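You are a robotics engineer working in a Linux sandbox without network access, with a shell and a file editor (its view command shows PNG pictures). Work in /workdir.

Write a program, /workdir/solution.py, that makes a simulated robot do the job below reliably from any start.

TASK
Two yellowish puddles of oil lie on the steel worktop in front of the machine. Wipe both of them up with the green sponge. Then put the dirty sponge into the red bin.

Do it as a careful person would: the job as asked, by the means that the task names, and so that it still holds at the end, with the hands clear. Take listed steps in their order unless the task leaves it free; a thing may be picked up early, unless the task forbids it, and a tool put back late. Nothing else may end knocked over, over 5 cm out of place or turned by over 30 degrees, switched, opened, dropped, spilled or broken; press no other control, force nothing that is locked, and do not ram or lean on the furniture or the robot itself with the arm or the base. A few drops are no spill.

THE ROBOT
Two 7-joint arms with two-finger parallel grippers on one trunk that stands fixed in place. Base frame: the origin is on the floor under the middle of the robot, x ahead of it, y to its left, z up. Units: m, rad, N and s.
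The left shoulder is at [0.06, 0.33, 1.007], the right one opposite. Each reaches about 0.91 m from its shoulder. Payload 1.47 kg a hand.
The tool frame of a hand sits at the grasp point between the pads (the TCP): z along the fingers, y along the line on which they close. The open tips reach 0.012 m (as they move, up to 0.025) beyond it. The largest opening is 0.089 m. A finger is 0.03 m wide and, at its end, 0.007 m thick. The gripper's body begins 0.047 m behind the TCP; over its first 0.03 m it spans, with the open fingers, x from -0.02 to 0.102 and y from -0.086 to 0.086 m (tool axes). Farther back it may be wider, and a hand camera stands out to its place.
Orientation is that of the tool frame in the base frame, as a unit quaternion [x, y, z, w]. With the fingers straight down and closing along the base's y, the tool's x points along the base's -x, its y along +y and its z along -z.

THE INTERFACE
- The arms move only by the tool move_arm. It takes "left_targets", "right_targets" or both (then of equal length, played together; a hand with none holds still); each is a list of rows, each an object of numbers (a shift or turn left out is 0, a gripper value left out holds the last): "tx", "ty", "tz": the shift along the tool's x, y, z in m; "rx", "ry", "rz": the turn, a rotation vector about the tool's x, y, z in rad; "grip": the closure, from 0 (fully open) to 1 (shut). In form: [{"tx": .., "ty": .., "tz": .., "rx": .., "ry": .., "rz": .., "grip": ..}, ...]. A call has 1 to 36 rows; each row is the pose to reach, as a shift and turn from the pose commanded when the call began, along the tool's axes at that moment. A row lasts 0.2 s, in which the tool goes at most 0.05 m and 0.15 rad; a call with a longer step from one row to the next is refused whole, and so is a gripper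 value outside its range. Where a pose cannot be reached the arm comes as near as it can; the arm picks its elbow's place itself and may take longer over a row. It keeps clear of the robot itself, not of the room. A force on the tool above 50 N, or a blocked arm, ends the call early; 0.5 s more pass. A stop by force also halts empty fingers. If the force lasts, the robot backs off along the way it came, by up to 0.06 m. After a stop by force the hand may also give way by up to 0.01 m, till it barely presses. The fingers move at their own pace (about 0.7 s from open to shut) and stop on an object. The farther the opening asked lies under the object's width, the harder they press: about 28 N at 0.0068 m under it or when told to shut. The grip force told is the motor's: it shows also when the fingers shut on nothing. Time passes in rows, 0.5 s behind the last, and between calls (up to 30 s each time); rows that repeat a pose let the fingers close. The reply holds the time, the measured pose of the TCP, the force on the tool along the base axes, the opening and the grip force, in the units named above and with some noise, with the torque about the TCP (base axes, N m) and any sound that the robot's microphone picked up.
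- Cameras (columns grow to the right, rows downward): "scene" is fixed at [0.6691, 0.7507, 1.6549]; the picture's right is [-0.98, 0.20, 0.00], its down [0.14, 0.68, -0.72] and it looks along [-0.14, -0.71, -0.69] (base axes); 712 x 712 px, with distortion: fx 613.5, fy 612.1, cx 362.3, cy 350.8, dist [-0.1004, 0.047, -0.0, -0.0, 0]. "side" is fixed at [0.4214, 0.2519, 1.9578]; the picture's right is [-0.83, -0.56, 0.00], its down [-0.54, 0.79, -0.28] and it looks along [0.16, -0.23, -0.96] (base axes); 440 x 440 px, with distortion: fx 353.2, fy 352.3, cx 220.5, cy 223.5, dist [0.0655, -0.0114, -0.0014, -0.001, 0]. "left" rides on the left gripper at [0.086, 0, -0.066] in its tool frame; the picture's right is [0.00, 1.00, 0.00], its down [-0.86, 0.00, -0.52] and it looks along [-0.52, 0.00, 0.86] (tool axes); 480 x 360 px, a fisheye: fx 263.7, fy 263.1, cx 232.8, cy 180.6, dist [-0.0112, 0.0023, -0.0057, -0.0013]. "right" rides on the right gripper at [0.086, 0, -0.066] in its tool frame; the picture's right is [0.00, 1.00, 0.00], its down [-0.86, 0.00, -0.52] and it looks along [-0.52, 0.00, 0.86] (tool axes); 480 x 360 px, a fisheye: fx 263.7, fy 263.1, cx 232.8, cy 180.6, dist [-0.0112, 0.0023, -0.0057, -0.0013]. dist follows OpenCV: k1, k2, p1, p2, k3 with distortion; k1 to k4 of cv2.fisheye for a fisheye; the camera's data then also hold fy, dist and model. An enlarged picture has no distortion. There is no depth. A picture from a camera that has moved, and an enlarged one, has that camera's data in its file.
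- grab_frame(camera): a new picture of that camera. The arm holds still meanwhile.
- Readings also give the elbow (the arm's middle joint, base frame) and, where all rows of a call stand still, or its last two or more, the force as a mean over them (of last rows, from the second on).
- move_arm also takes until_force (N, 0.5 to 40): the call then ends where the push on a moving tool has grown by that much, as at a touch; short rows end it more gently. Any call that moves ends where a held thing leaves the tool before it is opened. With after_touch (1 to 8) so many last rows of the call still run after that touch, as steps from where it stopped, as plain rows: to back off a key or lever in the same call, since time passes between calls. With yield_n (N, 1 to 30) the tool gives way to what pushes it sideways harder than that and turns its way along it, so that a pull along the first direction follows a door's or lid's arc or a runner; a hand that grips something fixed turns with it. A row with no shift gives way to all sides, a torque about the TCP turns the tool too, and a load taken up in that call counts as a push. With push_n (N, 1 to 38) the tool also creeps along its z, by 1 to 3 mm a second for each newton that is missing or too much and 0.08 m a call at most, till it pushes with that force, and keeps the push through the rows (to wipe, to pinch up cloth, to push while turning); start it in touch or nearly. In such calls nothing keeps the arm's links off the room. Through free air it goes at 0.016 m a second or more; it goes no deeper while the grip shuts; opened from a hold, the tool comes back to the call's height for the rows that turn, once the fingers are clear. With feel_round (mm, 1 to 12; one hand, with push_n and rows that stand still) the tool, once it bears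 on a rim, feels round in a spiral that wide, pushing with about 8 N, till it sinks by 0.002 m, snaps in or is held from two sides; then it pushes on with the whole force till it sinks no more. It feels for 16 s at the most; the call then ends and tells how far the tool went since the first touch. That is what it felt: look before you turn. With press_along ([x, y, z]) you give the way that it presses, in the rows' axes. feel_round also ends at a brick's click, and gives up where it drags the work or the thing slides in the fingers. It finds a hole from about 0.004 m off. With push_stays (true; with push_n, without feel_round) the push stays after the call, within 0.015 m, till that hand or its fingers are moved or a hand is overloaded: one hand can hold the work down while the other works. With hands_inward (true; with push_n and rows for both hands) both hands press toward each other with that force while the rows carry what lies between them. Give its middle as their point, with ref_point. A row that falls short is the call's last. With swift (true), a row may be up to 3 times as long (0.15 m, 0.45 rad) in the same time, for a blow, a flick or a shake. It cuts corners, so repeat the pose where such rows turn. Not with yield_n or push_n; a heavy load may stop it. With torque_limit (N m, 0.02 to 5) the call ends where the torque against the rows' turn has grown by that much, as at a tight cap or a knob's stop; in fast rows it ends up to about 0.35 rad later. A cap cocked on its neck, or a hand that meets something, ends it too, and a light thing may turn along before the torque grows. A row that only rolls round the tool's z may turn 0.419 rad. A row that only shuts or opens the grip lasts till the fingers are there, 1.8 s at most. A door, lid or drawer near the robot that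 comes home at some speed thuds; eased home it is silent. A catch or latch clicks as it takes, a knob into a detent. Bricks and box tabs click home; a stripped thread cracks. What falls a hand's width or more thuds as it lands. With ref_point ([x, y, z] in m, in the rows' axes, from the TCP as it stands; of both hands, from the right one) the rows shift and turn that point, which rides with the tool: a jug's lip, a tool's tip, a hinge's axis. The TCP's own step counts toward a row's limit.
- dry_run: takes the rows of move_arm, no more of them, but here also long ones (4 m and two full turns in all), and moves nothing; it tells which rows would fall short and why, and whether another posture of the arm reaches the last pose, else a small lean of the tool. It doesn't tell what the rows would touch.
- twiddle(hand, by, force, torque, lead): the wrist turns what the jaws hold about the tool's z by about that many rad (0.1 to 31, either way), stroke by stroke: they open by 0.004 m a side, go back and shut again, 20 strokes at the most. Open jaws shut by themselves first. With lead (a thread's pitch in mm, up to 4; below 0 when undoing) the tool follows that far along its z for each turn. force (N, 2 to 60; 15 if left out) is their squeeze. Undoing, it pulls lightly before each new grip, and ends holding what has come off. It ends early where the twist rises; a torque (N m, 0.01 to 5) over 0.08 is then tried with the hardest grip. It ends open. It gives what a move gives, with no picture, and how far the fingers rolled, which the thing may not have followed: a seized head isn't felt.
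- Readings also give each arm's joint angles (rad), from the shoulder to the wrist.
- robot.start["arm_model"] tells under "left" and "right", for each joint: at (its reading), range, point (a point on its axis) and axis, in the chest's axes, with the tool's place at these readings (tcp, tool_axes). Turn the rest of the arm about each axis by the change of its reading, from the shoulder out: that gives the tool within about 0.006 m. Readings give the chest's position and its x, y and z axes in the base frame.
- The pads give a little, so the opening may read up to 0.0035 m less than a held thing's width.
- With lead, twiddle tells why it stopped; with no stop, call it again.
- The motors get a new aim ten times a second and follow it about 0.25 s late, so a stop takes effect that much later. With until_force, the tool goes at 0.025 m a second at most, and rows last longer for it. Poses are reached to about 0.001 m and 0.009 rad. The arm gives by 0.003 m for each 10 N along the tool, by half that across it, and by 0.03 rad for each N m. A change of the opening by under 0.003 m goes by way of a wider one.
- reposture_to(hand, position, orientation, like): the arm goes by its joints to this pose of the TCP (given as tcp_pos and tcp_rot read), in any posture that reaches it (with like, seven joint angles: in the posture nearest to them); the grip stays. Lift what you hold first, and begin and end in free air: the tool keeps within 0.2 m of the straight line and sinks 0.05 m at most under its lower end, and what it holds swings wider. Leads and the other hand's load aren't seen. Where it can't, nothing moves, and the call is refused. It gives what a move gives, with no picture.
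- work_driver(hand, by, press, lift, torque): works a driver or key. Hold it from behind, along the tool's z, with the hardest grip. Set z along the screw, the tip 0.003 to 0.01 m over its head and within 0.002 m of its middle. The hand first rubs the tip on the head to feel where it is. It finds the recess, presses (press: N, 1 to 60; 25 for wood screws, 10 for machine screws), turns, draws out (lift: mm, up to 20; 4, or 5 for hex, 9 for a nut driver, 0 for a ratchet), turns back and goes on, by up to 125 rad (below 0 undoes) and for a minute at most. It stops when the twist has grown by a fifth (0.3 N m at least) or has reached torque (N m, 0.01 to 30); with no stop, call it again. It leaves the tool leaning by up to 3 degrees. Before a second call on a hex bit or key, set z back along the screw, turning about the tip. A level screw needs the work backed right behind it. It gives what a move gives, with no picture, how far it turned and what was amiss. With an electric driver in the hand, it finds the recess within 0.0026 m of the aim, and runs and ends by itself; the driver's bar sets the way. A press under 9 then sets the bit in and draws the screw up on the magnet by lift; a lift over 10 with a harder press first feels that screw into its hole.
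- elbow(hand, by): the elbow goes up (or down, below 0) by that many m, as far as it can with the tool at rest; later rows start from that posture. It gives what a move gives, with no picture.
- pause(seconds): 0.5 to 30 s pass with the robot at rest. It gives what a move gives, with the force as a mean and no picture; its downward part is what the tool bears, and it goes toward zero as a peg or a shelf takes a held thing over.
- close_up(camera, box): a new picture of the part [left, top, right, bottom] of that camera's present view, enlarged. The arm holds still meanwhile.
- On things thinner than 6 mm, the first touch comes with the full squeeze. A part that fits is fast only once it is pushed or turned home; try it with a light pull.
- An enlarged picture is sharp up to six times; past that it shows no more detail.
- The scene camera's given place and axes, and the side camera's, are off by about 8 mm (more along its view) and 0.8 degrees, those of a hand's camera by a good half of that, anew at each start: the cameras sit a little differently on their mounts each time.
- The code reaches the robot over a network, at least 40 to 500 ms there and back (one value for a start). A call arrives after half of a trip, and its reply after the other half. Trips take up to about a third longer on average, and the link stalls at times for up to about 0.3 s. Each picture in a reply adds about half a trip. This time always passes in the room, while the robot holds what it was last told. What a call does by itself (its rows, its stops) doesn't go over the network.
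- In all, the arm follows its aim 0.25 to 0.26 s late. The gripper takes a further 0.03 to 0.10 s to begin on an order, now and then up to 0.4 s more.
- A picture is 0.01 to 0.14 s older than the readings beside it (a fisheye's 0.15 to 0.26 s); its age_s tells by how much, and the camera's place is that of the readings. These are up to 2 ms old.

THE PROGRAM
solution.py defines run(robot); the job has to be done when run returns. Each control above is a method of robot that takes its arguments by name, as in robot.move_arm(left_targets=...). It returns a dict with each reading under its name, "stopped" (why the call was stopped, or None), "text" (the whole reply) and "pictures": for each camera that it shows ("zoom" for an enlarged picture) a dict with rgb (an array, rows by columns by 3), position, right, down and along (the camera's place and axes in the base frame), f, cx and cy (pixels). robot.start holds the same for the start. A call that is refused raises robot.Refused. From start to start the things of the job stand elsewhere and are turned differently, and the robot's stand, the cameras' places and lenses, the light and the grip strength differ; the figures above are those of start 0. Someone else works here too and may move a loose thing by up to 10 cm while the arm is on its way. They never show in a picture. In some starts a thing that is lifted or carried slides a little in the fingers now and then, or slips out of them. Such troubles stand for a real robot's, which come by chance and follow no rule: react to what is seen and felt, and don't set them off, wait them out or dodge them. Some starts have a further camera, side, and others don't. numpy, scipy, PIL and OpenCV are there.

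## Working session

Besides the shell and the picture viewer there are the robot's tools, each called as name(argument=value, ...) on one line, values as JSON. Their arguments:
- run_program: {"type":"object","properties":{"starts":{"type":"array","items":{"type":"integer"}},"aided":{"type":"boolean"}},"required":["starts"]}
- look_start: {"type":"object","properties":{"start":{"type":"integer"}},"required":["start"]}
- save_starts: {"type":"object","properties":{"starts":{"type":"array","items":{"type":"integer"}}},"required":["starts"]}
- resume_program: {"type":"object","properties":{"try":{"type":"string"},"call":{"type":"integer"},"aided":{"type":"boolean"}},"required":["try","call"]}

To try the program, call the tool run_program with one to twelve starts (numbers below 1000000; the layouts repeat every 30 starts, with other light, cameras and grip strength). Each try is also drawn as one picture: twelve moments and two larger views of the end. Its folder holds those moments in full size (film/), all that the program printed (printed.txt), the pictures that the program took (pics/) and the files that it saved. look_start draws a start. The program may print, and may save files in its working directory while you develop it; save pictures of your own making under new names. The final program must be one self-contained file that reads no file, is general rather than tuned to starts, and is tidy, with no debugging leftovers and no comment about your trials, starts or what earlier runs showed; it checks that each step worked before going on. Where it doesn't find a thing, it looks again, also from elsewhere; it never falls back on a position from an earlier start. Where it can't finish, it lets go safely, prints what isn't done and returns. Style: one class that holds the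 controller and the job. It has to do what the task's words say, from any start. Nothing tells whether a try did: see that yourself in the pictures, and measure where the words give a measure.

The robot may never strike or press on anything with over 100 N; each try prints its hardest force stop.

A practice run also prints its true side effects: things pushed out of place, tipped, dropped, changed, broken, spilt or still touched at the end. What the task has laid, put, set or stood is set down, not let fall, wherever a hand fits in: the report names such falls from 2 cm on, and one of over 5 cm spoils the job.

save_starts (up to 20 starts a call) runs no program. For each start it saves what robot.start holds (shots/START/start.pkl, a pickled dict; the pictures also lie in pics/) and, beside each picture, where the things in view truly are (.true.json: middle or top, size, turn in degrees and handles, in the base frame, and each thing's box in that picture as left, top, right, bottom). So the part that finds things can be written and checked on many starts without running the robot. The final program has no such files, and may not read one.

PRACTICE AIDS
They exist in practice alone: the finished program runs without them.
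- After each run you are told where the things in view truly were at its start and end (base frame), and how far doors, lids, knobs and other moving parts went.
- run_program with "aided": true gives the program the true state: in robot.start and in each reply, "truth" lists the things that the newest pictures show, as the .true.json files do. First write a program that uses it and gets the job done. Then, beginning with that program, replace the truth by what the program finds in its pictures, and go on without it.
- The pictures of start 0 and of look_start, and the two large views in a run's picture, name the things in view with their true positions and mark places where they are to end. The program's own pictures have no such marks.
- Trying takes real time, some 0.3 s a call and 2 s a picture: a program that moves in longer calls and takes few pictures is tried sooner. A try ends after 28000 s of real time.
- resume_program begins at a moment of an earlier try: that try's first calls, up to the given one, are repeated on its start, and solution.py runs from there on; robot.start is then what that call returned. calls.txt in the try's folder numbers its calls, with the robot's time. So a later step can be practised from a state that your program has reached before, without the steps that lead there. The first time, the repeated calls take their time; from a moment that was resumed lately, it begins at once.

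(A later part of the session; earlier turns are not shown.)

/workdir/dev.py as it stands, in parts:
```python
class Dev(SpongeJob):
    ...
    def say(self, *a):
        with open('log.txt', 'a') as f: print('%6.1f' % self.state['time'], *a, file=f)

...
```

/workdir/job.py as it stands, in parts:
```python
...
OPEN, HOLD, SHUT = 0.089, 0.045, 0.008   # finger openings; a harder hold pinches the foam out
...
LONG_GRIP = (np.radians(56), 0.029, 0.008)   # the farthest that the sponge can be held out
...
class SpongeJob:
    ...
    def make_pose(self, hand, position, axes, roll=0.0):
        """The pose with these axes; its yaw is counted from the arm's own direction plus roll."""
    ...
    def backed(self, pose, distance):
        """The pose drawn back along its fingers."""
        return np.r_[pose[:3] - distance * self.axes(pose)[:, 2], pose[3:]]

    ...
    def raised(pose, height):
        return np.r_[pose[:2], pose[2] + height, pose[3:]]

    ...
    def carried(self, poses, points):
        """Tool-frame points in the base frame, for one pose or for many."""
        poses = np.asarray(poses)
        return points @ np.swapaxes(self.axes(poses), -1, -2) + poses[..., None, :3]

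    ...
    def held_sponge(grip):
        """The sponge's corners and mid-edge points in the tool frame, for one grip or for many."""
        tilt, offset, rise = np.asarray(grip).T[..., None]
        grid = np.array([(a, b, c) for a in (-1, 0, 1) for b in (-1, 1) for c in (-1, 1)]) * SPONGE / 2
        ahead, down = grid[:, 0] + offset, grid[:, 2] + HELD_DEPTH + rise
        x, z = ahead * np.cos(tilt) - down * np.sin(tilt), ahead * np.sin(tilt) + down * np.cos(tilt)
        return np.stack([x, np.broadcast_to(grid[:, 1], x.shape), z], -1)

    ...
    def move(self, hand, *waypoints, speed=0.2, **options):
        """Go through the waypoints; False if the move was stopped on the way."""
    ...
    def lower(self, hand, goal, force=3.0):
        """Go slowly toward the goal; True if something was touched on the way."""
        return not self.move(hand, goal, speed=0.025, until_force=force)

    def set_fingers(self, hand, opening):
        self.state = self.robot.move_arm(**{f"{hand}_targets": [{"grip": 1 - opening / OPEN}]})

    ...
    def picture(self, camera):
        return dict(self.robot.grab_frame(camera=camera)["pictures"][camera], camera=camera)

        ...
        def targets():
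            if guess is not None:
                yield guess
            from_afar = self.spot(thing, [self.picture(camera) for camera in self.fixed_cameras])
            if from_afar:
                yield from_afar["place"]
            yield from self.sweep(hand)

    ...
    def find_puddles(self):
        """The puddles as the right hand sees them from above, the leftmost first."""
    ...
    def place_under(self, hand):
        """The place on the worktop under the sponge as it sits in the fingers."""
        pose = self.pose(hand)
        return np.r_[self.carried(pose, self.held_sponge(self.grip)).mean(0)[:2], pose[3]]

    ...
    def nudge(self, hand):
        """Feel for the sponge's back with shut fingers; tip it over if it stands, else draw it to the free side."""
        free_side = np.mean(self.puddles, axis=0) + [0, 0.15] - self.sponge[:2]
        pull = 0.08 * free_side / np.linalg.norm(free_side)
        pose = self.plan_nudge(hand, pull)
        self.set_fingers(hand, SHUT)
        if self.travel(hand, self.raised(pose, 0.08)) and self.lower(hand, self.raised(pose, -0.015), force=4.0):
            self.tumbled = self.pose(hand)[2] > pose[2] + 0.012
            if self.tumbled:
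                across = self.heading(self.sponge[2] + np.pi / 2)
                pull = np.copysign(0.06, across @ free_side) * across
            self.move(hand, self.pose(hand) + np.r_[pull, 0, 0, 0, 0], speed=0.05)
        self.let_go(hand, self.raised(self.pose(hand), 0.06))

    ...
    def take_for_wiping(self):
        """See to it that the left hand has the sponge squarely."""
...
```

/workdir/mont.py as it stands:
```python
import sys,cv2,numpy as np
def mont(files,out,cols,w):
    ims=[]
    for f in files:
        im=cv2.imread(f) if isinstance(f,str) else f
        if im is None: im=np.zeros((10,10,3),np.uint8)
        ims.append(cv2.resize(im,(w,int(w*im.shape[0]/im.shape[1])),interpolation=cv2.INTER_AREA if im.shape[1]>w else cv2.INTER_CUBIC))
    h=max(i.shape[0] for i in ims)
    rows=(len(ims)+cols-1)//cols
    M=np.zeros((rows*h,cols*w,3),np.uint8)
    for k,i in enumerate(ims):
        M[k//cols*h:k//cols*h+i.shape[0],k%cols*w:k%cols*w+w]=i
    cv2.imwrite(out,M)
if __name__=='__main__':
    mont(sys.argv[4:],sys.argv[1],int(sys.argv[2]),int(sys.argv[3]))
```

```bash
cd /workdir && sed -n '/INJECT/,$p' runs/026_start26/log.txt | cut -c1-190 | head -70; for s in 20 50 2 5 23 25 9; do echo == $s; sed -n '/INJECT/,$p' runs/026_start$s/log.txt | grep -E "INJECT|NUDGE|PICK|moved True" | cut -c1-150; done
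```

```text
 123.0 INJECT DROP at gap 0.038
 124.3  fingers right 0.089 0.0883 0.1 [-0.4, 0.3, 0.2] 
 125.5  fingers right 0.045 0.0452 0.1 [-1.0, -0.7, -0.1] 
 127.0  move r [0.864, -0.279, 1.028, -0.257, 0.558, -0.109] off [3.0, 1.0, -0.0] 0.0 F [-0.3, -0.4, 0.1] w 0.0452 0.1  
 127.0 ABOVE 0.069 ratio 0.00 pic 27
 128.5  fingers right 0.089 0.0889 0.1 [-0.4, -0.7, 0.3] 
 130.0  move r [0.796, -0.279, 1.129, 0.071, 0.559, 0.038] off [-1.0, 1.0, 0.0] 0.0 F [-0.6, 0.2, -0.8] w 0.0889 0.0  
 130.0 IN BIN False
 130.0 PLAN [0.975 0.029 0.008] [ 0.886 -0.285  0.911 -0.252  0.56  -0.107] drop 0.035
 130.0 bin moved False ERR -1.3 -0.3 mm -0.2 deg
 134.6  move r [0.77, -0.289, 1.13, 0.058, 0.558, 0.035] off [-0.0, -1.0, 1.0] 0.0 F [0.3, -1.3, 1.0] w 0.0889 0.0  
 134.6 spot sponge 31 None
 134.6 spot sponge 32 ([0.741, -0.148, 1.869], np.float64(0.51), 'ERR -25.6 43.6 mm 61.5 deg')
 137.9  move r [0.661, -0.169, 1.128, 0.254, 0.455, 0.117] off [-1.0, 1.0, -4.0] 0.01 F [-0.2, -0.2, 0.5] w 0.0889 0.0  
 137.9 spot sponge 34 ([0.779, -0.186, 0.791], np.float64(0.53), 'ERR 11.9 6.5 mm -0.3 deg')
 137.9 NUDGE [ 0.779 -0.186  0.791] true [ 0.767 -0.192 -2.345  0.867]
 139.7  fingers right 0.008 0.0078 0.1 [0.7, -0.6, -0.4] 
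 141.7  move r [0.775, -0.184, 0.957, 0.547, 0.199, 0.002] off [1.0, 1.0, -0.0] 0.0 F [-0.7, 0.3, -0.1] w 0.0078 0.0  
 144.0  move r [0.775, -0.186, 0.932, 0.546, 0.2, -0.0] off [1.0, -0.0, 70.0] 0.0 F [0.2, 0.3, 3.0] w 0.0078 0.1 ['until_force'] stopped in row 8 (right hand): the force on the tool changed 
 146.2  move r [0.731, -0.144, 0.93, 0.546, 0.199, 0.002] off [-1.0, -1.0, -1.0] 0.0 F [-0.7, 0.7, 0.4] w 0.0078 0.1  
 147.6  fingers right 0.089 0.0885 0.1 [-0.1, -0.5, -0.4] 
 148.8  move r [0.732, -0.144, 0.956, 0.546, 0.199, 0.002] off [1.0, 0.0, 0.0] 0.0 F [0.3, -0.3, 0.2] w 0.0885 0.0  
 148.8 ABOVE 0.015 ratio 0.60 pic 35
 150.4  move r [0.73, -0.145, 0.989, 0.546, 0.199, 0.002] off [-0.0, -0.0, -1.0] 0.0 F [-0.3, -0.3, 0.8] w 0.0885 0.0  
 150.4 ABOVE 0.036 ratio 0.48 pic 36
 150.4 NUDGED True [ 0.734 -0.147  0.546] true [ 0.767 -0.192 -2.334  0.867]
 153.5  move r [0.799, -0.279, 1.129, 0.073, 0.556, 0.036] off [1.0, 1.0, -0.0] 0.0 F [0.4, 1.4, 0.5] w 0.0885 0.1  
 153.5 IN BIN False
 153.5 PLAN [0.975 0.029 0.008] [ 0.886 -0.285  0.911 -0.252  0.56  -0.107] drop 0.035
 153.5 bin moved False ERR -1.3 -0.3 mm -0.2 deg
 158.0  move r [0.654, -0.168, 1.133, 0.26, 0.454, 0.123] off [-1.0, 1.0, 1.0] 0.01 F [-0.1, 0.6, -0.7] w 0.0885 0.0  
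 158.0 spot sponge 41 ([0.779, -0.185, 0.806], np.float64(0.52), 'ERR 11.9 6.9 mm -0.1 deg')
 158.0 NUDGE [ 0.779 -0.185  0.806] true [ 0.767 -0.192 -2.334  0.867]
 159.8  fingers right 0.008 0.0085 0.0 [0.3, 0.0, 0.6] 
 162.6  move r [0.774, -0.184, 0.956, 0.547, 0.201, 0.002] off [-0.0, 1.0, -0.0] 0.0 F [-0.5, 0.1, -0.1] w 0.0085 0.0  
 164.9  move r [0.774, -0.186, 0.93, 0.546, 0.203, 0.005] off [0.0, -1.0, 69.0] 0.0 F [-0.2, 0.0, 4.0] w 0.0078 0.0 ['until_force'] stopped in row 8 (right hand): the force on the tool chang
 167.2  move r [0.73, -0.145, 0.928, 0.547, 0.201, 0.002] off [-1.0, -0.0, -3.0] 0.0 F [-0.6, -0.4, 0.9] w 0.0078 0.1  
 168.8  fingers right 0.089 0.0882 0.0 [0.0, -0.1, -0.4] 
 170.0  move r [0.73, -0.146, 0.955, 0.547, 0.201, 0.002] off [-0.0, -1.0, 2.0] 0.0 F [0.6, -0.4, 0.7] w 0.0882 0.1  
 170.0 ABOVE 0.015 ratio 0.60 pic 42
 171.6  move r [0.73, -0.143, 0.987, 0.547, 0.201, 0.002] off [-0.0, 1.0, -1.0] 0.0 F [0.4, 0.2, -0.2] w 0.0882 0.0  
 171.6 ABOVE 0.036 ratio 0.48 pic 43
 171.6 NUDGED True [ 0.733 -0.147  0.547] true [ 0.766 -0.191 -2.312  0.867]
 174.1  move r [0.8, -0.28, 1.129, 0.073, 0.552, 0.036] off [3.0, 0.0, 0.0] 0.0 F [-0.4, 0.2, -0.7] w 0.0882 0.0  
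 174.1 IN BIN False
 174.1 PLAN [0.975 0.029 0.008] [ 0.886 -0.285  0.911 -0.252  0.56  -0.107] drop 0.035
 174.1 bin moved False ERR -1.3 -0.3 mm -0.2 deg
 180.6  move r [0.656, -0.168, 1.132, 0.264, 0.454, 0.123] off [2.0, 0.0, -1.0] 0.0 F [0.7, 0.0, 0.0] w 0.0882 0.1  
 180.6 spot sponge 48 ([0.778, -0.184, 0.816], np.float64(0.53), 'ERR 12.3 6.7 mm -0.8 deg')
 180.6 NUDGE [ 0.778 -0.184  0.816] true [ 0.766 -0.191 -2.312  0.867]
 182.7  fingers right 0.008 0.0087 0.0 [-0.7, -0.7, 0.1] 
 184.7  move r [0.772, -0.184, 0.956, 0.547, 0.204, 0.005] off [-1.0, 1.0, -0.0] 0.01 F [0.0, -0.5, -0.5] w 0.0087 0.1  
 187.0  move r [0.773, -0.185, 0.931, 0.547, 0.203, -0.005] off [-0.0, -0.0, 69.0] 0.01 F [0.3, 0.2, 2.5] w 0.0087 0.0 ['until_force'] stopped in row 8 (right hand): the force on the tool ch
 189.0  move r [0.728, -0.144, 0.93, 0.547, 0.201, -0.006] off [-2.0, -1.0, -1.0] 0.0 F [-0.1, 0.3, 1.1] w 0.0087 0.1  
 190.4  fingers right 0.089 0.0887 0.1 [0.6, -0.3, -0.2] 
 191.6  move r [0.727, -0.144, 0.954, 0.547, 0.201, -0.006] off [-0.0, 1.0, -1.0] 0.0 F [-0.2, 0.3, 0.1] w 0.0887 0.1  
 191.6 ABOVE 0.015 ratio 0.60 pic 49
 193.2  move r [0.729, -0.145, 0.991, 0.547, 0.201, -0.006] off [1.0, -0.0, 1.0] 0.0 F [-1.1, -0.1, -0.3] w 0.0887 0.0  
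 193.2 ABOVE 0.036 ratio 0.47 pic 50
 193.2 NUDGED True [ 0.731 -0.147  0.547] true [ 0.766 -0.191 -2.3    0.867]
 196.2  move r [0.798, -0.28, 1.127, 0.071, 0.556, 0.042] off [1.0, -1.0, -2.0] 0.0 F [0.5, -0.6, 0.2] w 0.0887 0.1  
 196.2 IN BIN False
 196.2 PLAN [0.975 0.029 0.008] [ 0.886 -0.285  0.911 -0.252  0.56  -0.107] drop 0.035
 196.2 bin moved False ERR -1.3 -0.3 mm -0.2 deg
 202.5  move r [0.65, -0.168, 1.134, 0.266, 0.456, 0.12] off [-2.0, 1.0, 2.0] 0.0 F [0.0, -0.3, -0.4] w 0.0887 0.1  
 202.5 spot sponge 55 ([0.779, -0.184, 0.835], np.float64(0.52), 'ERR 12.9 6.7 mm -0.3 deg')
 204.0  move r [0.698, -0.202, 1.13, 0.202, 0.461, 0.097] off [1.0, -1.0, -2.0] 0.0 F [0.0, -0.8, 0.4] w 0.0887 0.1  
 204.0 spot sponge 56 ([0.758, -0.2, 0.852], np.float64(0.55), 'ERR -8.3 -9.3 mm 0.6 deg')
 204.0 NUDGE [ 0.758 -0.2    0.852] true [ 0.766 -0.191 -2.3    0.867]
 205.9  fingers right 0.008 0.0087 0.1 [0.6, -0.4, -0.7] 
== 20
  86.2 INJECT DROP at gap 0.026
 101.1 NUDGE [ 0.759 -0.103  0.678] true [ 0.759 -0.102 -2.467  0.836]
 116.1 NUDGED False [ 0.727 -0.033  0.312] true [ 0.757 -0.061 -2.443  0.836]
 134.9 PICK right True top 0.8203
== 50
  89.9 INJECT DROP at gap 0.036
 107.3 NUDGE [ 0.739 -0.166 -0.366] true [ 0.725 -0.163  2.805  0.867]
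 119.9 NUDGED True [ 0.743 -0.118  0.584] true [ 0.735 -0.109 -1.74   0.836]
 128.0 NUDGE [ 0.735 -0.108  1.402] true [ 0.735 -0.109 -1.74   0.836]
 143.6 NUDGED False [ 0.711 -0.034  0.319] true [ 0.722 -0.01  -1.775  0.836]
 163.9 PICK right True top 0.8204
== 2
 105.7 INJECT DROP at gap 0.016
 121.5 NUDGE [ 0.717 -0.201 -0.008] true [ 0.718 -0.2    3.13   0.836]
 141.3 NUDGED False [ 0.708 -0.116  1.941] true [ 0.71  -0.124  3.142  0.836]
 166.9 PICK right True top 0.8203
== 5
  96.9 INJECT DROP at gap 0.009
 112.9 NUDGE [ 0.642 -0.174 -0.67 ] true [ 0.643 -0.175  2.467  0.836]
 129.1 NUDGED False [ 0.637 -0.099  0.267] true [ 0.649 -0.095  2.38   0.836]
 151.3 PICK right True top 0.8204
== 23
  95.7 INJECT DROP at gap 0.014
 110.3 NUDGE [ 0.66  -0.109 -0.533] true [ 0.66  -0.109  2.613  0.836]
 126.0 NUDGED False [ 0.657 -0.038  0.354] true [ 0.675 -0.033  2.618  0.836]
 147.1 PICK right True top 0.8201
== 25
  99.2 INJECT DROP at gap 0.018
 115.6 NUDGE [ 0.741 -0.09   0.455] true [ 0.741 -0.09  -2.693  0.836]
 132.0 NUDGED False [ 0.705 -0.018  0.339] true [ 0.725 -0.031 -2.547  0.836]
 154.9 PICK right True top 0.8203
== 9
 102.8 INJECT DROP at gap 0.005
 121.3 NUDGE [ 0.709 -0.081  0.687] true [ 0.71  -0.081 -2.451  0.836]
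 138.8 NUDGED False [ 0.685 -0.009  0.362] true [ 0.699 -0.003 -2.467  0.836]
 162.2 PICK right True top 0.8204
```

View /workdir/runs/026_start26/film.png

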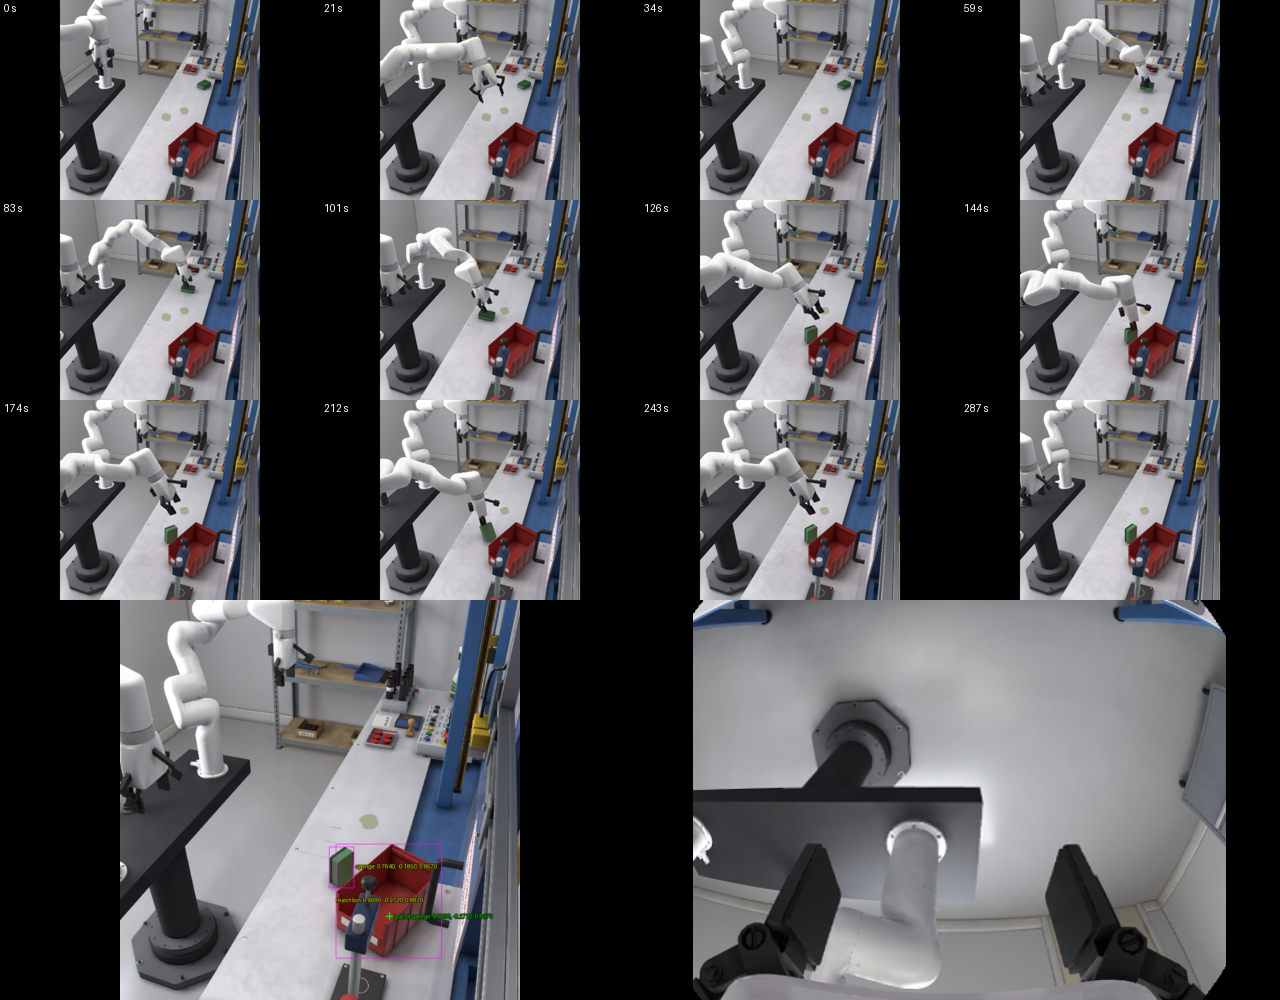

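```bash
cd /workdir && ls runs/026_start26/film; python3 - <<'E'
import cv2,glob,numpy as np
from mont import mont
f=sorted(glob.glob('runs/026_start26/film/*.png'))
ims=[]
for x in (f[6],f[7],f[9],f[10]):
    im=cv2.imread(x);h,w=im.shape[:2];ims.append(cv2.resize(im[int(.42*h):int(.85*h),int(.38*w):int(.81*w)],(480,480),interpolation=cv2.INTER_CUBIC))
r=sorted(glob.glob('runs/026_start26/pics/*_right.png'))
print([x[-13:] for x in r])
mont(ims,'m1.png',4,380)
E
sed -n '/204.0 NUDGE/,$p' runs/026_start26/log.txt | cut -c1-170 | grep -E "NUDGE|until|move r \[0.7[0-3]" | head -30; sed -n '/107.3 NUDGE/,/NUDGED/p' runs/026_start50/log.txt | cut -c1-170
```

```text
00_0s.png
01_21s.png
02_34s.png
03_59s.png
04_83s.png
05_101s.png
06_126s.png
07_144s.png
08_174s.png
09_212s.png
10_243s.png
11_287s.png
['000_right.png', '010_right.png', '013_right.png', '016_right.png', '020_right.png', '084_right.png', '087_right.png', '094_right.png', '100_right.png', '103_right.png', '107_right.png', '111_right.png', '119_right.png', '121_right.png', '122_right.png', '125_right.png', '129_right.png', '137_right.png', '139_right.png', '140_right.png', '143_right.png', '147_right.png', '155_right.png', '157_right.png', '158_right.png', '160_right.png', '164_right.png', '166_right.png', '174_right.png', '176_right.png', '177_right.png', '179_right.png', '183_right.png', '185_right.png', '193_right.png', '195_right.png', '196_right.png', '198_right.png', '202_right.png', '204_right.png', '212_right.png', '214_right.png', '215_right.png', '217_right.png', '221_right.png', '223_right.png', '231_right.png', '233_right.png', '234_right.png', '236_right.png']
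 204.0 NUDGE [ 0.758 -0.2    0.852] true [ 0.766 -0.191 -2.3    0.867]
 210.1  move r [0.754, -0.2, 0.93, 0.529, 0.209, 0.003] off [1.0, 1.0, 68.0] 0.01 F [-0.5, -0.2, 3.5] w 0.0087 0.1 ['until_force'] stopped in row 9 (right hand): the forc
 212.1  move r [0.707, -0.16, 0.928, 0.529, 0.201, 0.001] off [-1.0, -0.0, -1.0] 0.01 F [-0.6, -0.1, 1.0] w 0.0087 0.1  
 214.7  move r [0.708, -0.161, 0.953, 0.529, 0.201, 0.001] off [1.0, -0.0, -0.0] 0.0 F [0.7, -0.6, -0.1] w 0.0889 0.1  
 216.3  move r [0.708, -0.16, 0.988, 0.529, 0.201, 0.001] off [0.0, 0.0, -1.0] 0.0 F [-0.2, 0.2, 0.3] w 0.0889 0.0  
 216.3 NUDGED True [ 0.71  -0.163  0.529] true [ 0.766 -0.188 -2.154  0.867]
 224.7 NUDGE [ 0.774 -0.177  1.008] true [ 0.766 -0.188 -2.154  0.867]
 231.4  move r [0.77, -0.176, 0.931, 0.56, 0.207, 0.005] off [0.0, 0.0, 69.0] 0.01 F [0.8, 0.0, 3.2] w 0.0078 0.1 ['until_force'] stopped in row 9 (right hand): the force
 233.4  move r [0.718, -0.144, 0.928, 0.56, 0.201, 0.004] off [-1.0, 0.0, -3.0] 0.01 F [-0.3, -0.4, 0.5] w 0.0078 0.0  
 236.2  move r [0.719, -0.144, 0.954, 0.562, 0.201, 0.004] off [1.0, 0.0, 1.0] 0.0 F [-0.2, 0.7, -0.2] w 0.0887 0.0  
 237.8  move r [0.717, -0.144, 0.989, 0.562, 0.201, 0.004] off [-1.0, 1.0, 1.0] 0.0 F [0.2, -0.3, -0.7] w 0.0887 0.0  
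 237.8 NUDGED True [ 0.722 -0.147  0.56 ] true [ 0.765 -0.188 -2.154  0.867]
 247.3 NUDGE [ 0.772 -0.177  0.99 ] true [ 0.765 -0.188 -2.154  0.867]
 254.0  move r [0.77, -0.179, 0.931, 0.562, 0.207, -0.003] off [2.0, -2.0, 70.0] 0.01 F [0.2, 0.7, 3.1] w 0.0074 0.1 ['until_force'] stopped in row 8 (right hand): the fo
 256.2  move r [0.718, -0.146, 0.931, 0.562, 0.205, -0.001] off [-2.0, -1.0, -1.0] 0.0 F [0.0, 0.7, 0.4] w 0.0074 0.0  
 258.9  move r [0.717, -0.146, 0.955, 0.562, 0.199, 0.005] off [-1.0, 0.0, -1.0] 0.01 F [0.3, 0.4, 0.3] w 0.0887 0.0  
 260.4  move r [0.719, -0.146, 0.991, 0.56, 0.204, -0.006] off [2.0, -0.0, 1.0] 0.0 F [0.7, -0.6, -0.9] w 0.0887 0.0  
 260.4 NUDGED True [ 0.721 -0.149  0.562] true [ 0.765 -0.186 -2.084  0.867]
 269.1 NUDGE [ 0.772 -0.174  1.065] true [ 0.765 -0.186 -2.084  0.867]
 275.1  move r [0.766, -0.174, 0.931, 0.567, 0.204, 0.001] off [-1.0, 0.0, 69.0] 0.0 F [-0.8, 0.8, 3.4] w 0.0087 0.0 ['until_force'] stopped in row 9 (right hand): the fo
 277.1  move r [0.715, -0.144, 0.93, 0.567, 0.202, 0.002] off [1.0, 1.0, -1.0] 0.0 F [-0.9, -0.3, 0.7] w 0.0087 0.1  
 279.8  move r [0.715, -0.145, 0.954, 0.567, 0.204, 0.003] off [-0.0, -0.0, -0.0] 0.0 F [-0.4, 0.2, 1.2] w 0.0886 0.0  
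 281.3  move r [0.714, -0.143, 0.99, 0.567, 0.204, 0.003] off [-1.0, 2.0, -0.0] 0.0 F [0.3, 0.3, 0.6] w 0.0886 0.1  
 281.3 NUDGED True [ 0.719 -0.147  0.567] true [ 0.764 -0.185 -1.999  0.867]
 107.3 NUDGE [ 0.739 -0.166 -0.366] true [ 0.725 -0.163  2.805  0.867]
 109.3  fingers right 0.008 0.009 0.2 [-0.3, -0.7, -0.4] 
 111.5  move r [0.735, -0.161, 0.956, 0.586, 0.203, -0.194] off [1.0, -0.0, -0.0] 0.01 F [0.6, -0.3, 0.3] w 0.009 0.0  
 113.7  move r [0.736, -0.161, 0.931, 0.584, 0.204, -0.197] off [1.0, -1.0, 70.0] 0.0 F [0.2, -0.2, 4.0] w 0.009 0.0 ['until_force'] stopped in row 8 (right hand): the fo
 115.8  move r [0.756, -0.105, 0.929, 0.584, 0.204, -0.198] off [-1.0, 1.0, -2.0] 0.0 F [-0.4, 1.0, 0.8] w 0.009 0.1  
 117.3  fingers right 0.089 0.0885 0.1 [-0.7, -0.1, 0.2] 
 118.7  move r [0.754, -0.106, 0.954, 0.584, 0.204, -0.198] off [-2.0, -1.0, -0.0] 0.0 F [0.3, -0.4, 0.8] w 0.0885 0.0  
 118.7 ABOVE 0.015 ratio 0.82 pic 29
 119.9  move r [0.754, -0.106, 0.954, 0.584, 0.204, -0.198] off [-2.0, -1.0, -35.0] 0.0 F [0.2, 0.2, -0.4] w 0.0885 0.1  
 119.9 ABOVE 0.036 ratio 0.67 pic 30
 119.9 NUDGED True [ 0.743 -0.118  0.584] true [ 0.735 -0.109 -1.74   0.836]
```

View /workdir/m1.png

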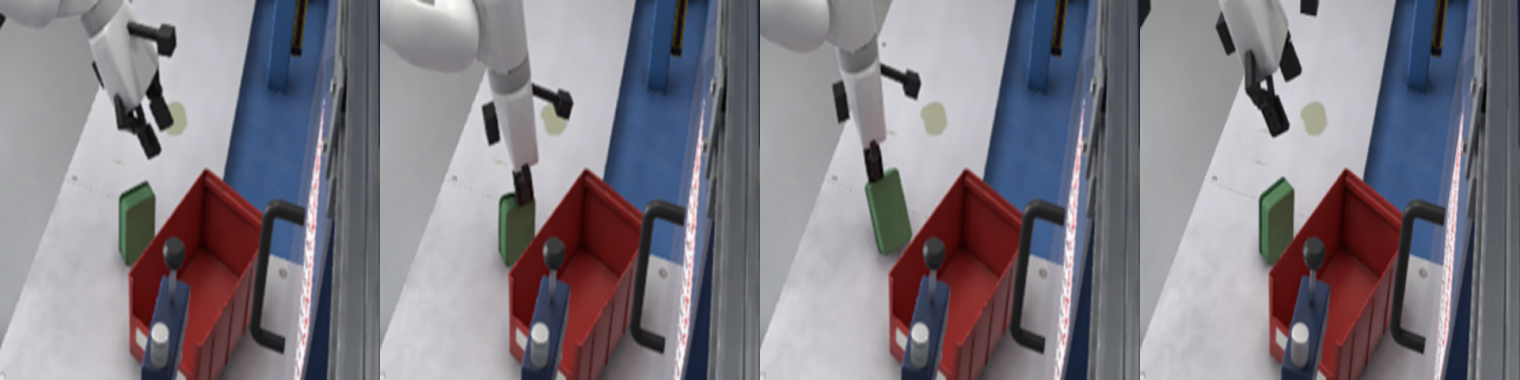

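```bash
cd /workdir && sed -i 's/pull = np.copysign(0.06, across @ free_side) \* across/pull = np.copysign(0.1, across @ free_side) * across/' job.py && grep -n "copysign" job.py && cat job.py dev.py stress3.py > solution.py
```

```text
756:                pull = np.copysign(0.1, across @ free_side) * across
```

run_program(starts=[26,56,86,116,50,13], aided=true)

```text
start 26: the program ran to its end; ended at 191 s after 129 calls; force stops 0; side effects: sponge was laid on the spill, not wiped over it; sponge was let fall 3 cm into its place; picture: runs/027_start26/film.png
truly, at the start (base frame, m): sponge middle [0.837, 0.444, 0.836]; reject bin middle [0.909, -0.272, 0.882], turned -22.0 degrees
truly, at the end (base frame, m): sponge middle [0.895, -0.288, 0.84]; reject bin middle [0.909, -0.272, 0.882], turned -22.0 degrees
truly, parts that move: gauge plunger slides from 0 (shut) to 45 (open) mm: -0 at the start, -0 to -0 on the way, -0 at the end; outfeed guard slides from 0 (shut) to 380 (open) mm: 0 at the start, 0 to 0 on the way, 0 at the end; reset button slides from 0 (shut) to 4 (open) mm: -0 at the start, -0 to -0 on the way, -0 at the end; cycle button slides from 0 (shut) to 4 (open) mm: -0 at the start, -0 to -0 on the way, -0 at the end; emergency stop button slides from 0 (shut) to 8 (open) mm: 0 at the start, 0 to 0 on the way, 0 at the end; fill button slides from 0 (shut) to 4 (open) mm: -0 at the start, -0 to -0 on the way, -0 at the end; dose dial turns from 0 (shut) to 90 (open) degrees: 0 at the start, 0 to 0 on the way, 0 at the end; head up button slides from 0 (shut) to 4 (open) mm: -0 at the start, -0 to -0 on the way, -0 at the end
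Done: the oil is wiped up and the sponge is in the bin.

start 56: the program ran to its end; ended at 186 s after 119 calls; force stops 0; side effects: sponge was laid on the spill, not wiped over it; sponge was let fall 3 cm into its place; picture: runs/027_start56/film.png
truly, at the start (base frame, m): sponge middle [0.837, 0.444, 0.836]; reject bin middle [0.909, -0.272, 0.882], turned -22.0 degrees
truly, at the end (base frame, m): sponge middle [0.892, -0.287, 0.84]; reject bin middle [0.909, -0.272, 0.882], turned -22.0 degrees
truly, parts that move: gauge plunger slides from 0 (shut) to 45 (open) mm: -0 at the start, -0 to -0 on the way, -0 at the end; outfeed guard slides from 0 (shut) to 380 (open) mm: 0 at the start, 0 to 0 on the way, 0 at the end; reset button slides from 0 (shut) to 4 (open) mm: -0 at the start, -0 to -0 on the way, -0 at the end; emergency stop button slides from 0 (shut) to 8 (open) mm: 0 at the start, 0 to 0 on the way, 0 at the end; cycle button slides from 0 (shut) to 4 (open) mm: -0 at the start, -0 to -0 on the way, -0 at the end; fill button slides from 0 (shut) to 4 (open) mm: -0 at the start, -0 to -0 on the way, -0 at the end; dose dial turns from 0 (shut) to 90 (open) degrees: 0 at the start, 0 to 0 on the way, 0 at the end; head up button slides from 0 (shut) to 4 (open) mm: -0 at the start, -0 to -0 on the way, -0 at the end
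Done: the oil is wiped up and the sponge is in the bin.

start 86: the program ran to its end; ended at 180 s after 121 calls; force stops 0; side effects: sponge was let fall 3 cm into its place; picture: runs/027_start86/film.png
truly, at the start (base frame, m): sponge middle [0.837, 0.444, 0.836]; reject bin middle [0.909, -0.272, 0.882], turned -22.0 degrees
truly, at the end (base frame, m): sponge middle [0.89, -0.288, 0.84]; reject bin middle [0.909, -0.272, 0.882], turned -22.0 degrees
truly, parts that move: gauge plunger slides from 0 (shut) to 45 (open) mm: -0 at the start, -0 to -0 on the way, -0 at the end; outfeed guard slides from 0 (shut) to 380 (open) mm: 0 at the start, 0 to 0 on the way, 0 at the end; reset button slides from 0 (shut) to 4 (open) mm: -0 at the start, -0 to -0 on the way, -0 at the end; emergency stop button slides from 0 (shut) to 8 (open) mm: 0 at the start, 0 to 0 on the way, 0 at the end; cycle button slides from 0 (shut) to 4 (open) mm: -0 at the start, -0 to -0 on the way, -0 at the end; fill button slides from 0 (shut) to 4 (open) mm: -0 at the start, -0 to -0 on the way, -0 at the end; dose dial turns from 0 (shut) to 90 (open) degrees: 0 at the start, 0 to 0 on the way, 0 at the end; head up button slides from 0 (shut) to 4 (open) mm: -0 at the start, -0 to -0 on the way, -0 at the end
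Done: the oil is wiped up and the sponge is in the bin.

start 116: the program ran to its end; ended at 193 s after 119 calls; force stops 0; side effects: sponge was let fall 3 cm into its place; picture: runs/027_start116/film.png
truly, at the start (base frame, m): sponge middle [0.837, 0.444, 0.836]; reject bin middle [0.909, -0.272, 0.882], turned -22.0 degrees
truly, at the end (base frame, m): sponge middle [0.891, -0.286, 0.84]; reject bin middle [0.909, -0.272, 0.882], turned -22.0 degrees
truly, parts that move: gauge plunger slides from 0 (shut) to 45 (open) mm: -0 at the start, -0 to -0 on the way, -0 at the end; outfeed guard slides from 0 (shut) to 380 (open) mm: 0 at the start, 0 to 0 on the way, 0 at the end; reset button slides from 0 (shut) to 4 (open) mm: -0 at the start, -0 to -0 on the way, -0 at the end; emergency stop button slides from 0 (shut) to 8 (open) mm: 0 at the start, 0 to 0 on the way, 0 at the end; cycle button slides from 0 (shut) to 4 (open) mm: -0 at the start, -0 to -0 on the way, -0 at the end; fill button slides from 0 (shut) to 4 (open) mm: -0 at the start, -0 to -0 on the way, -0 at the end; dose dial turns from 0 (shut) to 90 (open) degrees: 0 at the start, 0 to 0 on the way, 0 at the end; head up button slides from 0 (shut) to 4 (open) mm: -0 at the start, -0 to -0 on the way, -0 at the end
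Done: the oil is wiped up and the sponge is in the bin.

start 50: the program ran to its end; ended at 164 s after 104 calls; force stops 0; side effects: none; picture: runs/027_start50/film.png
truly, at the start (base frame, m): sponge middle [0.642, 0.202, 0.836]; reject bin middle [0.709, -0.302, 0.882], turned -105.0 degrees
truly, at the end (base frame, m): sponge middle [0.713, -0.29, 0.84]; reject bin middle [0.709, -0.302, 0.882], turned -105.0 degrees
truly, parts that move: gauge plunger slides from 0 (shut) to 45 (open) mm: -0 at the start, -0 to -0 on the way, -0 at the end; outfeed guard slides from 0 (shut) to 380 (open) mm: 0 at the start, 0 to 0 on the way, 0 at the end; reset button slides from 0 (shut) to 4 (open) mm: -0 at the start, -0 to -0 on the way, -0 at the end
Done: the oil is wiped up and the sponge is in the bin.

start 13: the program ran to its end; ended at 161 s after 104 calls; force stops 0; side effects: none; picture: runs/027_start13/film.png
truly, at the start (base frame, m): sponge middle [0.578, 0.36, 0.836]; reject bin middle [0.71, -0.178, 0.882], turned 61.0 degrees
truly, at the end (base frame, m): sponge middle [0.719, -0.167, 0.84]; reject bin middle [0.71, -0.178, 0.882], turned 61.0 degrees; gauge plunger middle [0.8, -0.45, 1.096], slid to -0.0 (shut 0.0, open 0.045)
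truly, parts that move: gauge plunger slides from 0 (shut) to 45 (open) mm: -0 at the start, -0 to -0 on the way, -0 at the end; outfeed guard slides from 0 (shut) to 380 (open) mm: 0 at the start, 0 to 0 on the way, 0 at the end; reset button slides from 0 (shut) to 4 (open) mm: -0 at the start, -0 to -0 on the way, -0 at the end; cycle button slides from 0 (shut) to 4 (open) mm: -0 at the start, -0 to -0 on the way, -0 at the end; emergency stop button slides from 0 (shut) to 8 (open) mm: 0 at the start, 0 to 0 on the way, 0 at the end
Done: the oil is wiped up and the sponge is in the bin.
```

```bash
cd /workdir && for s in 26 56 86 116 50 13; do echo == $s; sed -n '/INJECT/,$p' runs/027_start$s/log.txt | grep -E "INJECT|NUDGE|PICK|moved True" | cut -c1-150; done; awk 'length>120{print FILENAME": "FNR}' job.py; grep -n "#" job.py | cut -c1-130; python3 - <<'E'
import ast,re
s=open('/workdir/job.py').read();t=ast.parse(s)
names=[n.name for n in ast.walk(t) if isinstance(n,ast.FunctionDef)]+[x.id for n in t.body if isinstance(n,ast.Assign) for x in ast.walk(n.targets[0]) if isinstance(x,ast.Name)]
print('used once only:',[n for n in names if len(re.findall(r'\b'+n+r'\b',s))<2])
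print('file access:',re.findall(r'open\(|truth|pickle|imwrite|json',s))
E
```

```text
== 26
 124.7 INJECT DROP at gap 0.038
 137.7 NUDGE [ 0.708 -0.213  0.456] true [ 0.709 -0.214 -2.678  0.836]
 152.8 NUDGED False [ 0.705 -0.135  0.184] true [ 0.71  -0.143 -2.597  0.836]
 170.8 PICK right True top 0.8200
== 56
 116.3 INJECT DROP at gap 0.011
 129.6 NUDGE [ 0.764 -0.201 -0.086] true [ 0.765 -0.202  3.041  0.836]
 145.0 NUDGED False [ 0.757 -0.126  0.525] true [ 0.739 -0.092  2.997  0.836]
 164.4 PICK right True top 0.8202
== 86
 112.2 INJECT DROP at gap 0.037
 125.6 NUDGE [ 0.703 -0.132  2.558] true [ 0.703 -0.131  2.538  0.836]
 140.3 NUDGED False [ 0.704 -0.05   0.293] true [ 0.72  -0.092  2.538  0.836]
 160.2 PICK right True top 0.8201
== 116
 118.7 INJECT DROP at gap 0.010
 132.9 NUDGE [ 0.75  -0.186  2.209] true [ 0.749 -0.187  2.214  0.836]
 148.6 NUDGED False [ 0.743 -0.105  0.209] true [ 0.734 -0.084  2.159  0.836]
 169.8 PICK right True top 0.8203
== 50
  89.5 INJECT DROP at gap 0.036
 106.3 NUDGE [ 0.744 -0.106  1.159] true [ 0.744 -0.105 -1.984  0.836]
 121.8 NUDGED False [ 0.718 -0.035  0.314] true [ 0.745 -0.063 -1.945  0.836]
 141.7 PICK right True top 0.8202
== 13
  89.0 INJECT DROP at gap 0.018
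 104.5 NUDGE [0.553 0.095 0.647] true [ 0.553  0.093 -2.491  0.836]
 119.7 NUDGED False [0.569 0.152 0.708] true [ 0.611  0.135 -2.523  0.836]
 139.5 PICK right True top 0.8203
15:BENCH_HEIGHT = 0.82                  # nominal; refined by touch at every pick
24:OPEN, HOLD, SHUT = 0.089, 0.045, 0.008   # finger openings; a harder hold pinches the foam out
25:TIP_GAP = 0.004                      # between the worktop and the fingertips as they hold the sponge
26:HELD_DEPTH = 0.018                   # of the sponge's middle under the TCP
28:LONG_GRIP = (np.radians(56), 0.029, 0.008)   # the farthest that the sponge can be held out
31:EMPTY_GRIP, FIRM_GRIP = 1.2, 2.5     # grip forces: the most of empty fingers, the least of a good hold
32:CARRY = 0.035                        # height of the sponge as it is carried over the worktop
33:PEEK = 0.025                         # rise of the opened hand before it checks that the sponge stayed
34:HOVER = 0.09                         # distance of the last look before a pick
38:# How far a survey's unknowns may be off: the thing's place, the camera's shift and turn, the colour edge.
40:REACH = 0.85                         # shoulder to sponge, over the ground
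41:MAX_STRETCH = 0.638                  # shoulder to wrist, a little short of the straight arm
42:MAX_ROLL = np.radians(130)           # of the hand, from the arm's own direction
62:        self.mount = {c: np.zeros(6) for c in robot.start["pictures"]}   # corrections of the given poses
65:        self.bin_doubt = 0.0         # how far it may stand from there
66:        self.bin_masks = {}          # fixed camera -> where it saw red when the bin was measured
67:        self.sponge = None           # where it was last seen or felt
68:        self.tumbled = False         # whether it fell and may not lie flat
69:        self.puddles = []            # their middles
70:        self.holder = None           # the hand that has the sponge
74:    # ------------------------------------------------------------------ geometry
213:    # ------------------------------------------------------------------ motion
274:    # ------------------------------------------------------------------ seeing
469:        tints = np.array([[0.5, 0.5, -1], [1, -1, 0], [0, 1, 0]]).T   # log colour -> yellowness, redness, brightness
538:    # ------------------------------------------------------------------ planning
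657:    # ------------------------------------------------------------------ handling the sponge
837:    # ------------------------------------------------------------------ the job
used once only: ['__init__']
file access: []
```

```bash
cd /workdir && cat > stress4.py <<'E'


class Stand(Dev):
    stood = False

    def take_for_bin(self, grip):
        if self.stood:
            return super().take_for_bin(grip)
        if not super().take_for_bin(LONG_GRIP):
            return False
        self.stood = True
        here = self.pose('right')
        r = np.random.default_rng(int(abs(self.first_pictures[0]['position'][0]) * 1e6))
        axes = Rotation.from_euler("ZXY", [r.uniform(-1.4, -1.0), np.pi, LONG_GRIP[0] - np.pi / 2]).as_matrix()
        pose = self.make_pose('right', here[:3] + [0, 0.03, 0], axes)
        pose[2] += self.top - self.carried(pose, self.held_sponge(self.grip))[:, 2].min()
        self.move('right', self.raised(here, 0.07), self.raised(pose, 0.03))
        self.lower('right', self.raised(pose, -0.01), force=1.5)
        self.sponge = self.place_under('right')
        self.set_fingers('right', OPEN)
        self.move('right', self.backed(self.pose('right'), 0.08), speed=0.05)
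        self.holder, self.tumbled = None, True
        self.say('INJECT STAND')
        return False

    def nudge(self, hand):
        self.say('NUDGE', self.sponge.round(3), 'true', self.true.get('sponge').round(3))
        super().nudge(hand)
        self.picture('right'); self.say('NUDGED', self.tumbled, self.sponge.round(3), 'true', self.true.get('sponge').round(3))

    def wipe_up_oil(self):
        self.find_puddles(); self.take_for_wiping(); self.todo.remove("wipe up the oil")

    def zoom(self): pass
    def oil_left(self): pass


def run(robot):
    Stand(robot).run()
E
cat job.py dev.py stress4.py > solution.py && python3 -c "import ast;ast.parse(open('solution.py').read())"
```

```text
(no output)
```

run_program(starts=[26,2,22,14,16,6], aided=true)

```text
start 26: the program ran to its end; ended at 269 s after 169 calls; force stops 0; side effects: sponge was let fall 3 cm into its place; picture: runs/028_start26/film.png
truly, at the start (base frame, m): sponge middle [0.837, 0.444, 0.836]; reject bin middle [0.909, -0.272, 0.882], turned -22.0 degrees
truly, at the end (base frame, m): sponge middle [0.893, -0.287, 0.84]; reject bin middle [0.909, -0.272, 0.882], turned -22.0 degrees
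truly, parts that move: gauge plunger slides from 0 (shut) to 45 (open) mm: -0 at the start, -0 to -0 on the way, -0 at the end; outfeed guard slides from 0 (shut) to 380 (open) mm: 0 at the start, 0 to 0 on the way, 0 at the end; reset button slides from 0 (shut) to 4 (open) mm: -0 at the start, -0 to -0 on the way, -0 at the end; cycle button slides from 0 (shut) to 4 (open) mm: -0 at the start, -0 to -0 on the way, -0 at the end; emergency stop button slides from 0 (shut) to 8 (open) mm: 0 at the start, 0 to 0 on the way, 0 at the end; fill button slides from 0 (shut) to 4 (open) mm: -0 at the start, -0 to -0 on the way, -0 at the end; dose dial turns from 0 (shut) to 90 (open) degrees: 0 at the start, 0 to 0 on the way, 0 at the end; head up button slides from 0 (shut) to 4 (open) mm: -0 at the start, -0 to -0 on the way, -0 at the end
Done: the oil is wiped up and the sponge is in the bin.

start 2: the program ran to its end; ended at 251 s after 130 calls; force stops 0; side effects: none; picture: runs/028_start2/film.png
truly, at the start (base frame, m): sponge middle [0.661, 0.331, 0.836]; reject bin middle [0.857, -0.267, 0.882], turned -24.0 degrees
truly, at the end (base frame, m): sponge middle [0.85, -0.279, 0.84]; reject bin middle [0.857, -0.267, 0.882], turned -24.0 degrees
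truly, parts that move: gauge plunger slides from 0 (shut) to 45 (open) mm: -0 at the start, -0 to -0 on the way, -0 at the end; outfeed guard slides from 0 (shut) to 380 (open) mm: 0 at the start, 0 to 0 on the way, 0 at the end; reset button slides from 0 (shut) to 4 (open) mm: -0 at the start, -0 to -0 on the way, -0 at the end; cycle button slides from 0 (shut) to 4 (open) mm: -0 at the start, -0 to -0 on the way, -0 at the end; emergency stop button slides from 0 (shut) to 8 (open) mm: 0 at the start, 0 to 0 on the way, 0 at the end; fill button slides from 0 (shut) to 4 (open) mm: -0 at the start, -0 to -0 on the way, -0 at the end
Done: the oil is wiped up and the sponge is in the bin.

start 22: the program ran to its end; ended at 206 s after 114 calls; force stops 0; side effects: none; picture: runs/028_start22/film.png
truly, at the start (base frame, m): sponge middle [0.735, 0.291, 0.836]; reject bin middle [0.672, -0.445, 0.882], turned 72.0 degrees
truly, at the end (base frame, m): sponge middle [0.673, -0.432, 0.84]; reject bin middle [0.672, -0.445, 0.882], turned 72.0 degrees; red cap middle [0.611, 0.579, 0.83], turned -90.0 degrees
truly, parts that move: gauge plunger slides from 0 (shut) to 45 (open) mm: -0 at the start, -0 to -0 on the way, -0 at the end; outfeed guard slides from 0 (shut) to 380 (open) mm: 0 at the start, 0 to 0 on the way, 0 at the end; reset button slides from 0 (shut) to 4 (open) mm: -0 at the start, -0 to -0 on the way, -0 at the end; emergency stop button slides from 0 (shut) to 8 (open) mm: 0 at the start, 0 to 0 on the way, 0 at the end; cycle button slides from 0 (shut) to 4 (open) mm: -0 at the start, -0 to -0 on the way, -0 at the end; fill button slides from 0 (shut) to 4 (open) mm: -0 at the start, -0 to -0 on the way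, -0 at the end; dose dial turns from 0 (shut) to 90 (open) degrees: 0 at the start, 0 to 0 on the way, 0 at the end; head up button slides from 0 (shut) to 4 (open) mm: -0 at the start, -0 to -0 on the way, -0 at the end
Done: the oil is wiped up and the sponge is in the bin.

start 14: the program ran to its end; ended at 232 s after 114 calls; force stops 0; side effects: none; picture: runs/028_start14/film.png
truly, at the start (base frame, m): sponge middle [0.71, 0.344, 0.836]; reject bin middle [0.653, -0.366, 0.882], turned 135.0 degrees
truly, at the end (base frame, m): sponge middle [0.666, -0.372, 0.84]; reject bin middle [0.653, -0.366, 0.882], turned 135.0 degrees; red cap middle [0.561, 0.629, 0.83], turned -90.0 degrees; gauge plunger middle [0.8, -0.5, 1.096], slid to -0.0 (shut 0.0, open 0.045)
truly, parts that move: gauge plunger slides from 0 (shut) to 45 (open) mm: -0 at the start, -0 to -0 on the way, -0 at the end; outfeed guard slides from 0 (shut) to 380 (open) mm: 0 at the start, 0 to 0 on the way, 0 at the end; reset button slides from 0 (shut) to 4 (open) mm: -0 at the start, -0 to -0 on the way, -0 at the end; emergency stop button slides from 0 (shut) to 8 (open) mm: 0 at the start, 0 to 0 on the way, 0 at the end; cycle button slides from 0 (shut) to 4 (open) mm: -0 at the start, -0 to -0 on the way, -0 at the end; fill button slides from 0 (shut) to 4 (open) mm: -0 at the start, -0 to -0 on the way, -0 at the end; dose dial turns from 0 (shut) to 90 (open) degrees: 0 at the start, 0 to 0 on the way, 0 at the end; head up button slides from 0 (shut) to 4 (open) mm: -0 at the start, -0 to -0 on the way, -0 at the end
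Done: the oil is wiped up and the sponge is in the bin.

start 16: the program ran to its end; ended at 265 s after 133 calls; force stops 0; side effects: none; picture: runs/028_start16/film.png
truly, at the start (base frame, m): sponge middle [0.723, 0.427, 0.836]; reject bin middle [0.564, -0.451, 0.882], turned -174.0 degrees; red cap middle [0.561, 0.679, 0.83], turned -90.0 degrees; red cap middle [0.561, 0.725, 0.83], turned -90.0 degrees
truly, at the end (base frame, m): sponge middle [0.579, -0.455, 0.84]; reject bin middle [0.564, -0.451, 0.882], turned -174.0 degrees; gauge plunger middle [0.8, -0.45, 1.096], slid to -0.0 (shut 0.0, open 0.045)
truly, parts that move: gauge plunger slides from 0 (shut) to 45 (open) mm: -0 at the start, -0 to -0 on the way, -0 at the end; check scale tare button slides from 0 (shut) to 2 (open) mm: -0 at the start, -0 to -0 on the way, -0 at the end; outfeed guard slides from 0 (shut) to 380 (open) mm: 0 at the start, 0 to 0 on the way, 0 at the end; reset button slides from 0 (shut) to 4 (open) mm: -0 at the start, -0 to -0 on the way, -0 at the end; cycle button slides from 0 (shut) to 4 (open) mm: -0 at the start, -0 to -0 on the way, -0 at the end; emergency stop button slides from 0 (shut) to 8 (open) mm: 0 at the start, 0 to 0 on the way, 0 at the end; fill button slides from 0 (shut) to 4 (open) mm: -0 at the start, -0 to -0 on the way, -0 at the end; dose dial turns from 0 (shut) to 90 (open) degrees: 0 at the start, 0 to 0 on the way, 0 at the end
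Done: the oil is wiped up and the sponge is in the bin.

start 6: the program ran to its end; ended at 199 s after 114 calls; force stops 0; side effects: none; picture: runs/028_start6/film.png
truly, at the start (base frame, m): sponge middle [0.607, 0.342, 0.836]; reject bin middle [0.614, -0.465, 0.882], turned 16.0 degrees
truly, at the end (base frame, m): sponge middle [0.628, -0.457, 0.84]; reject bin middle [0.614, -0.465, 0.882], turned 16.0 degrees; red cap middle [0.611, 0.579, 0.83], turned -90.0 degrees
truly, parts that move: gauge plunger slides from 0 (shut) to 45 (open) mm: -0 at the start, -0 to -0 on the way, -0 at the end; check scale tare button slides from 0 (shut) to 2 (open) mm: -0 at the start, -0 to -0 on the way, -0 at the end; reset button slides from 0 (shut) to 4 (open) mm: -0 at the start, -0 to -0 on the way, -0 at the end; cycle button slides from 0 (shut) to 4 (open) mm: -0 at the start, -0 to -0 on the way, -0 at the end; emergency stop button slides from 0 (shut) to 8 (open) mm: 0 at the start, 0 to 0 on the way, 0 at the end; fill button slides from 0 (shut) to 4 (open) mm: -0 at the start, -0 to -0 on the way, -0 at the end; dose dial turns from 0 (shut) to 90 (open) degrees: 0 at the start, 0 to 0 on the way, 0 at the end; head up button slides from 0 (shut) to 4 (open) mm: -0 at the start, -0 to -0 on the way, -0 at the end
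Done: the oil is wiped up and the sponge is in the bin.
```

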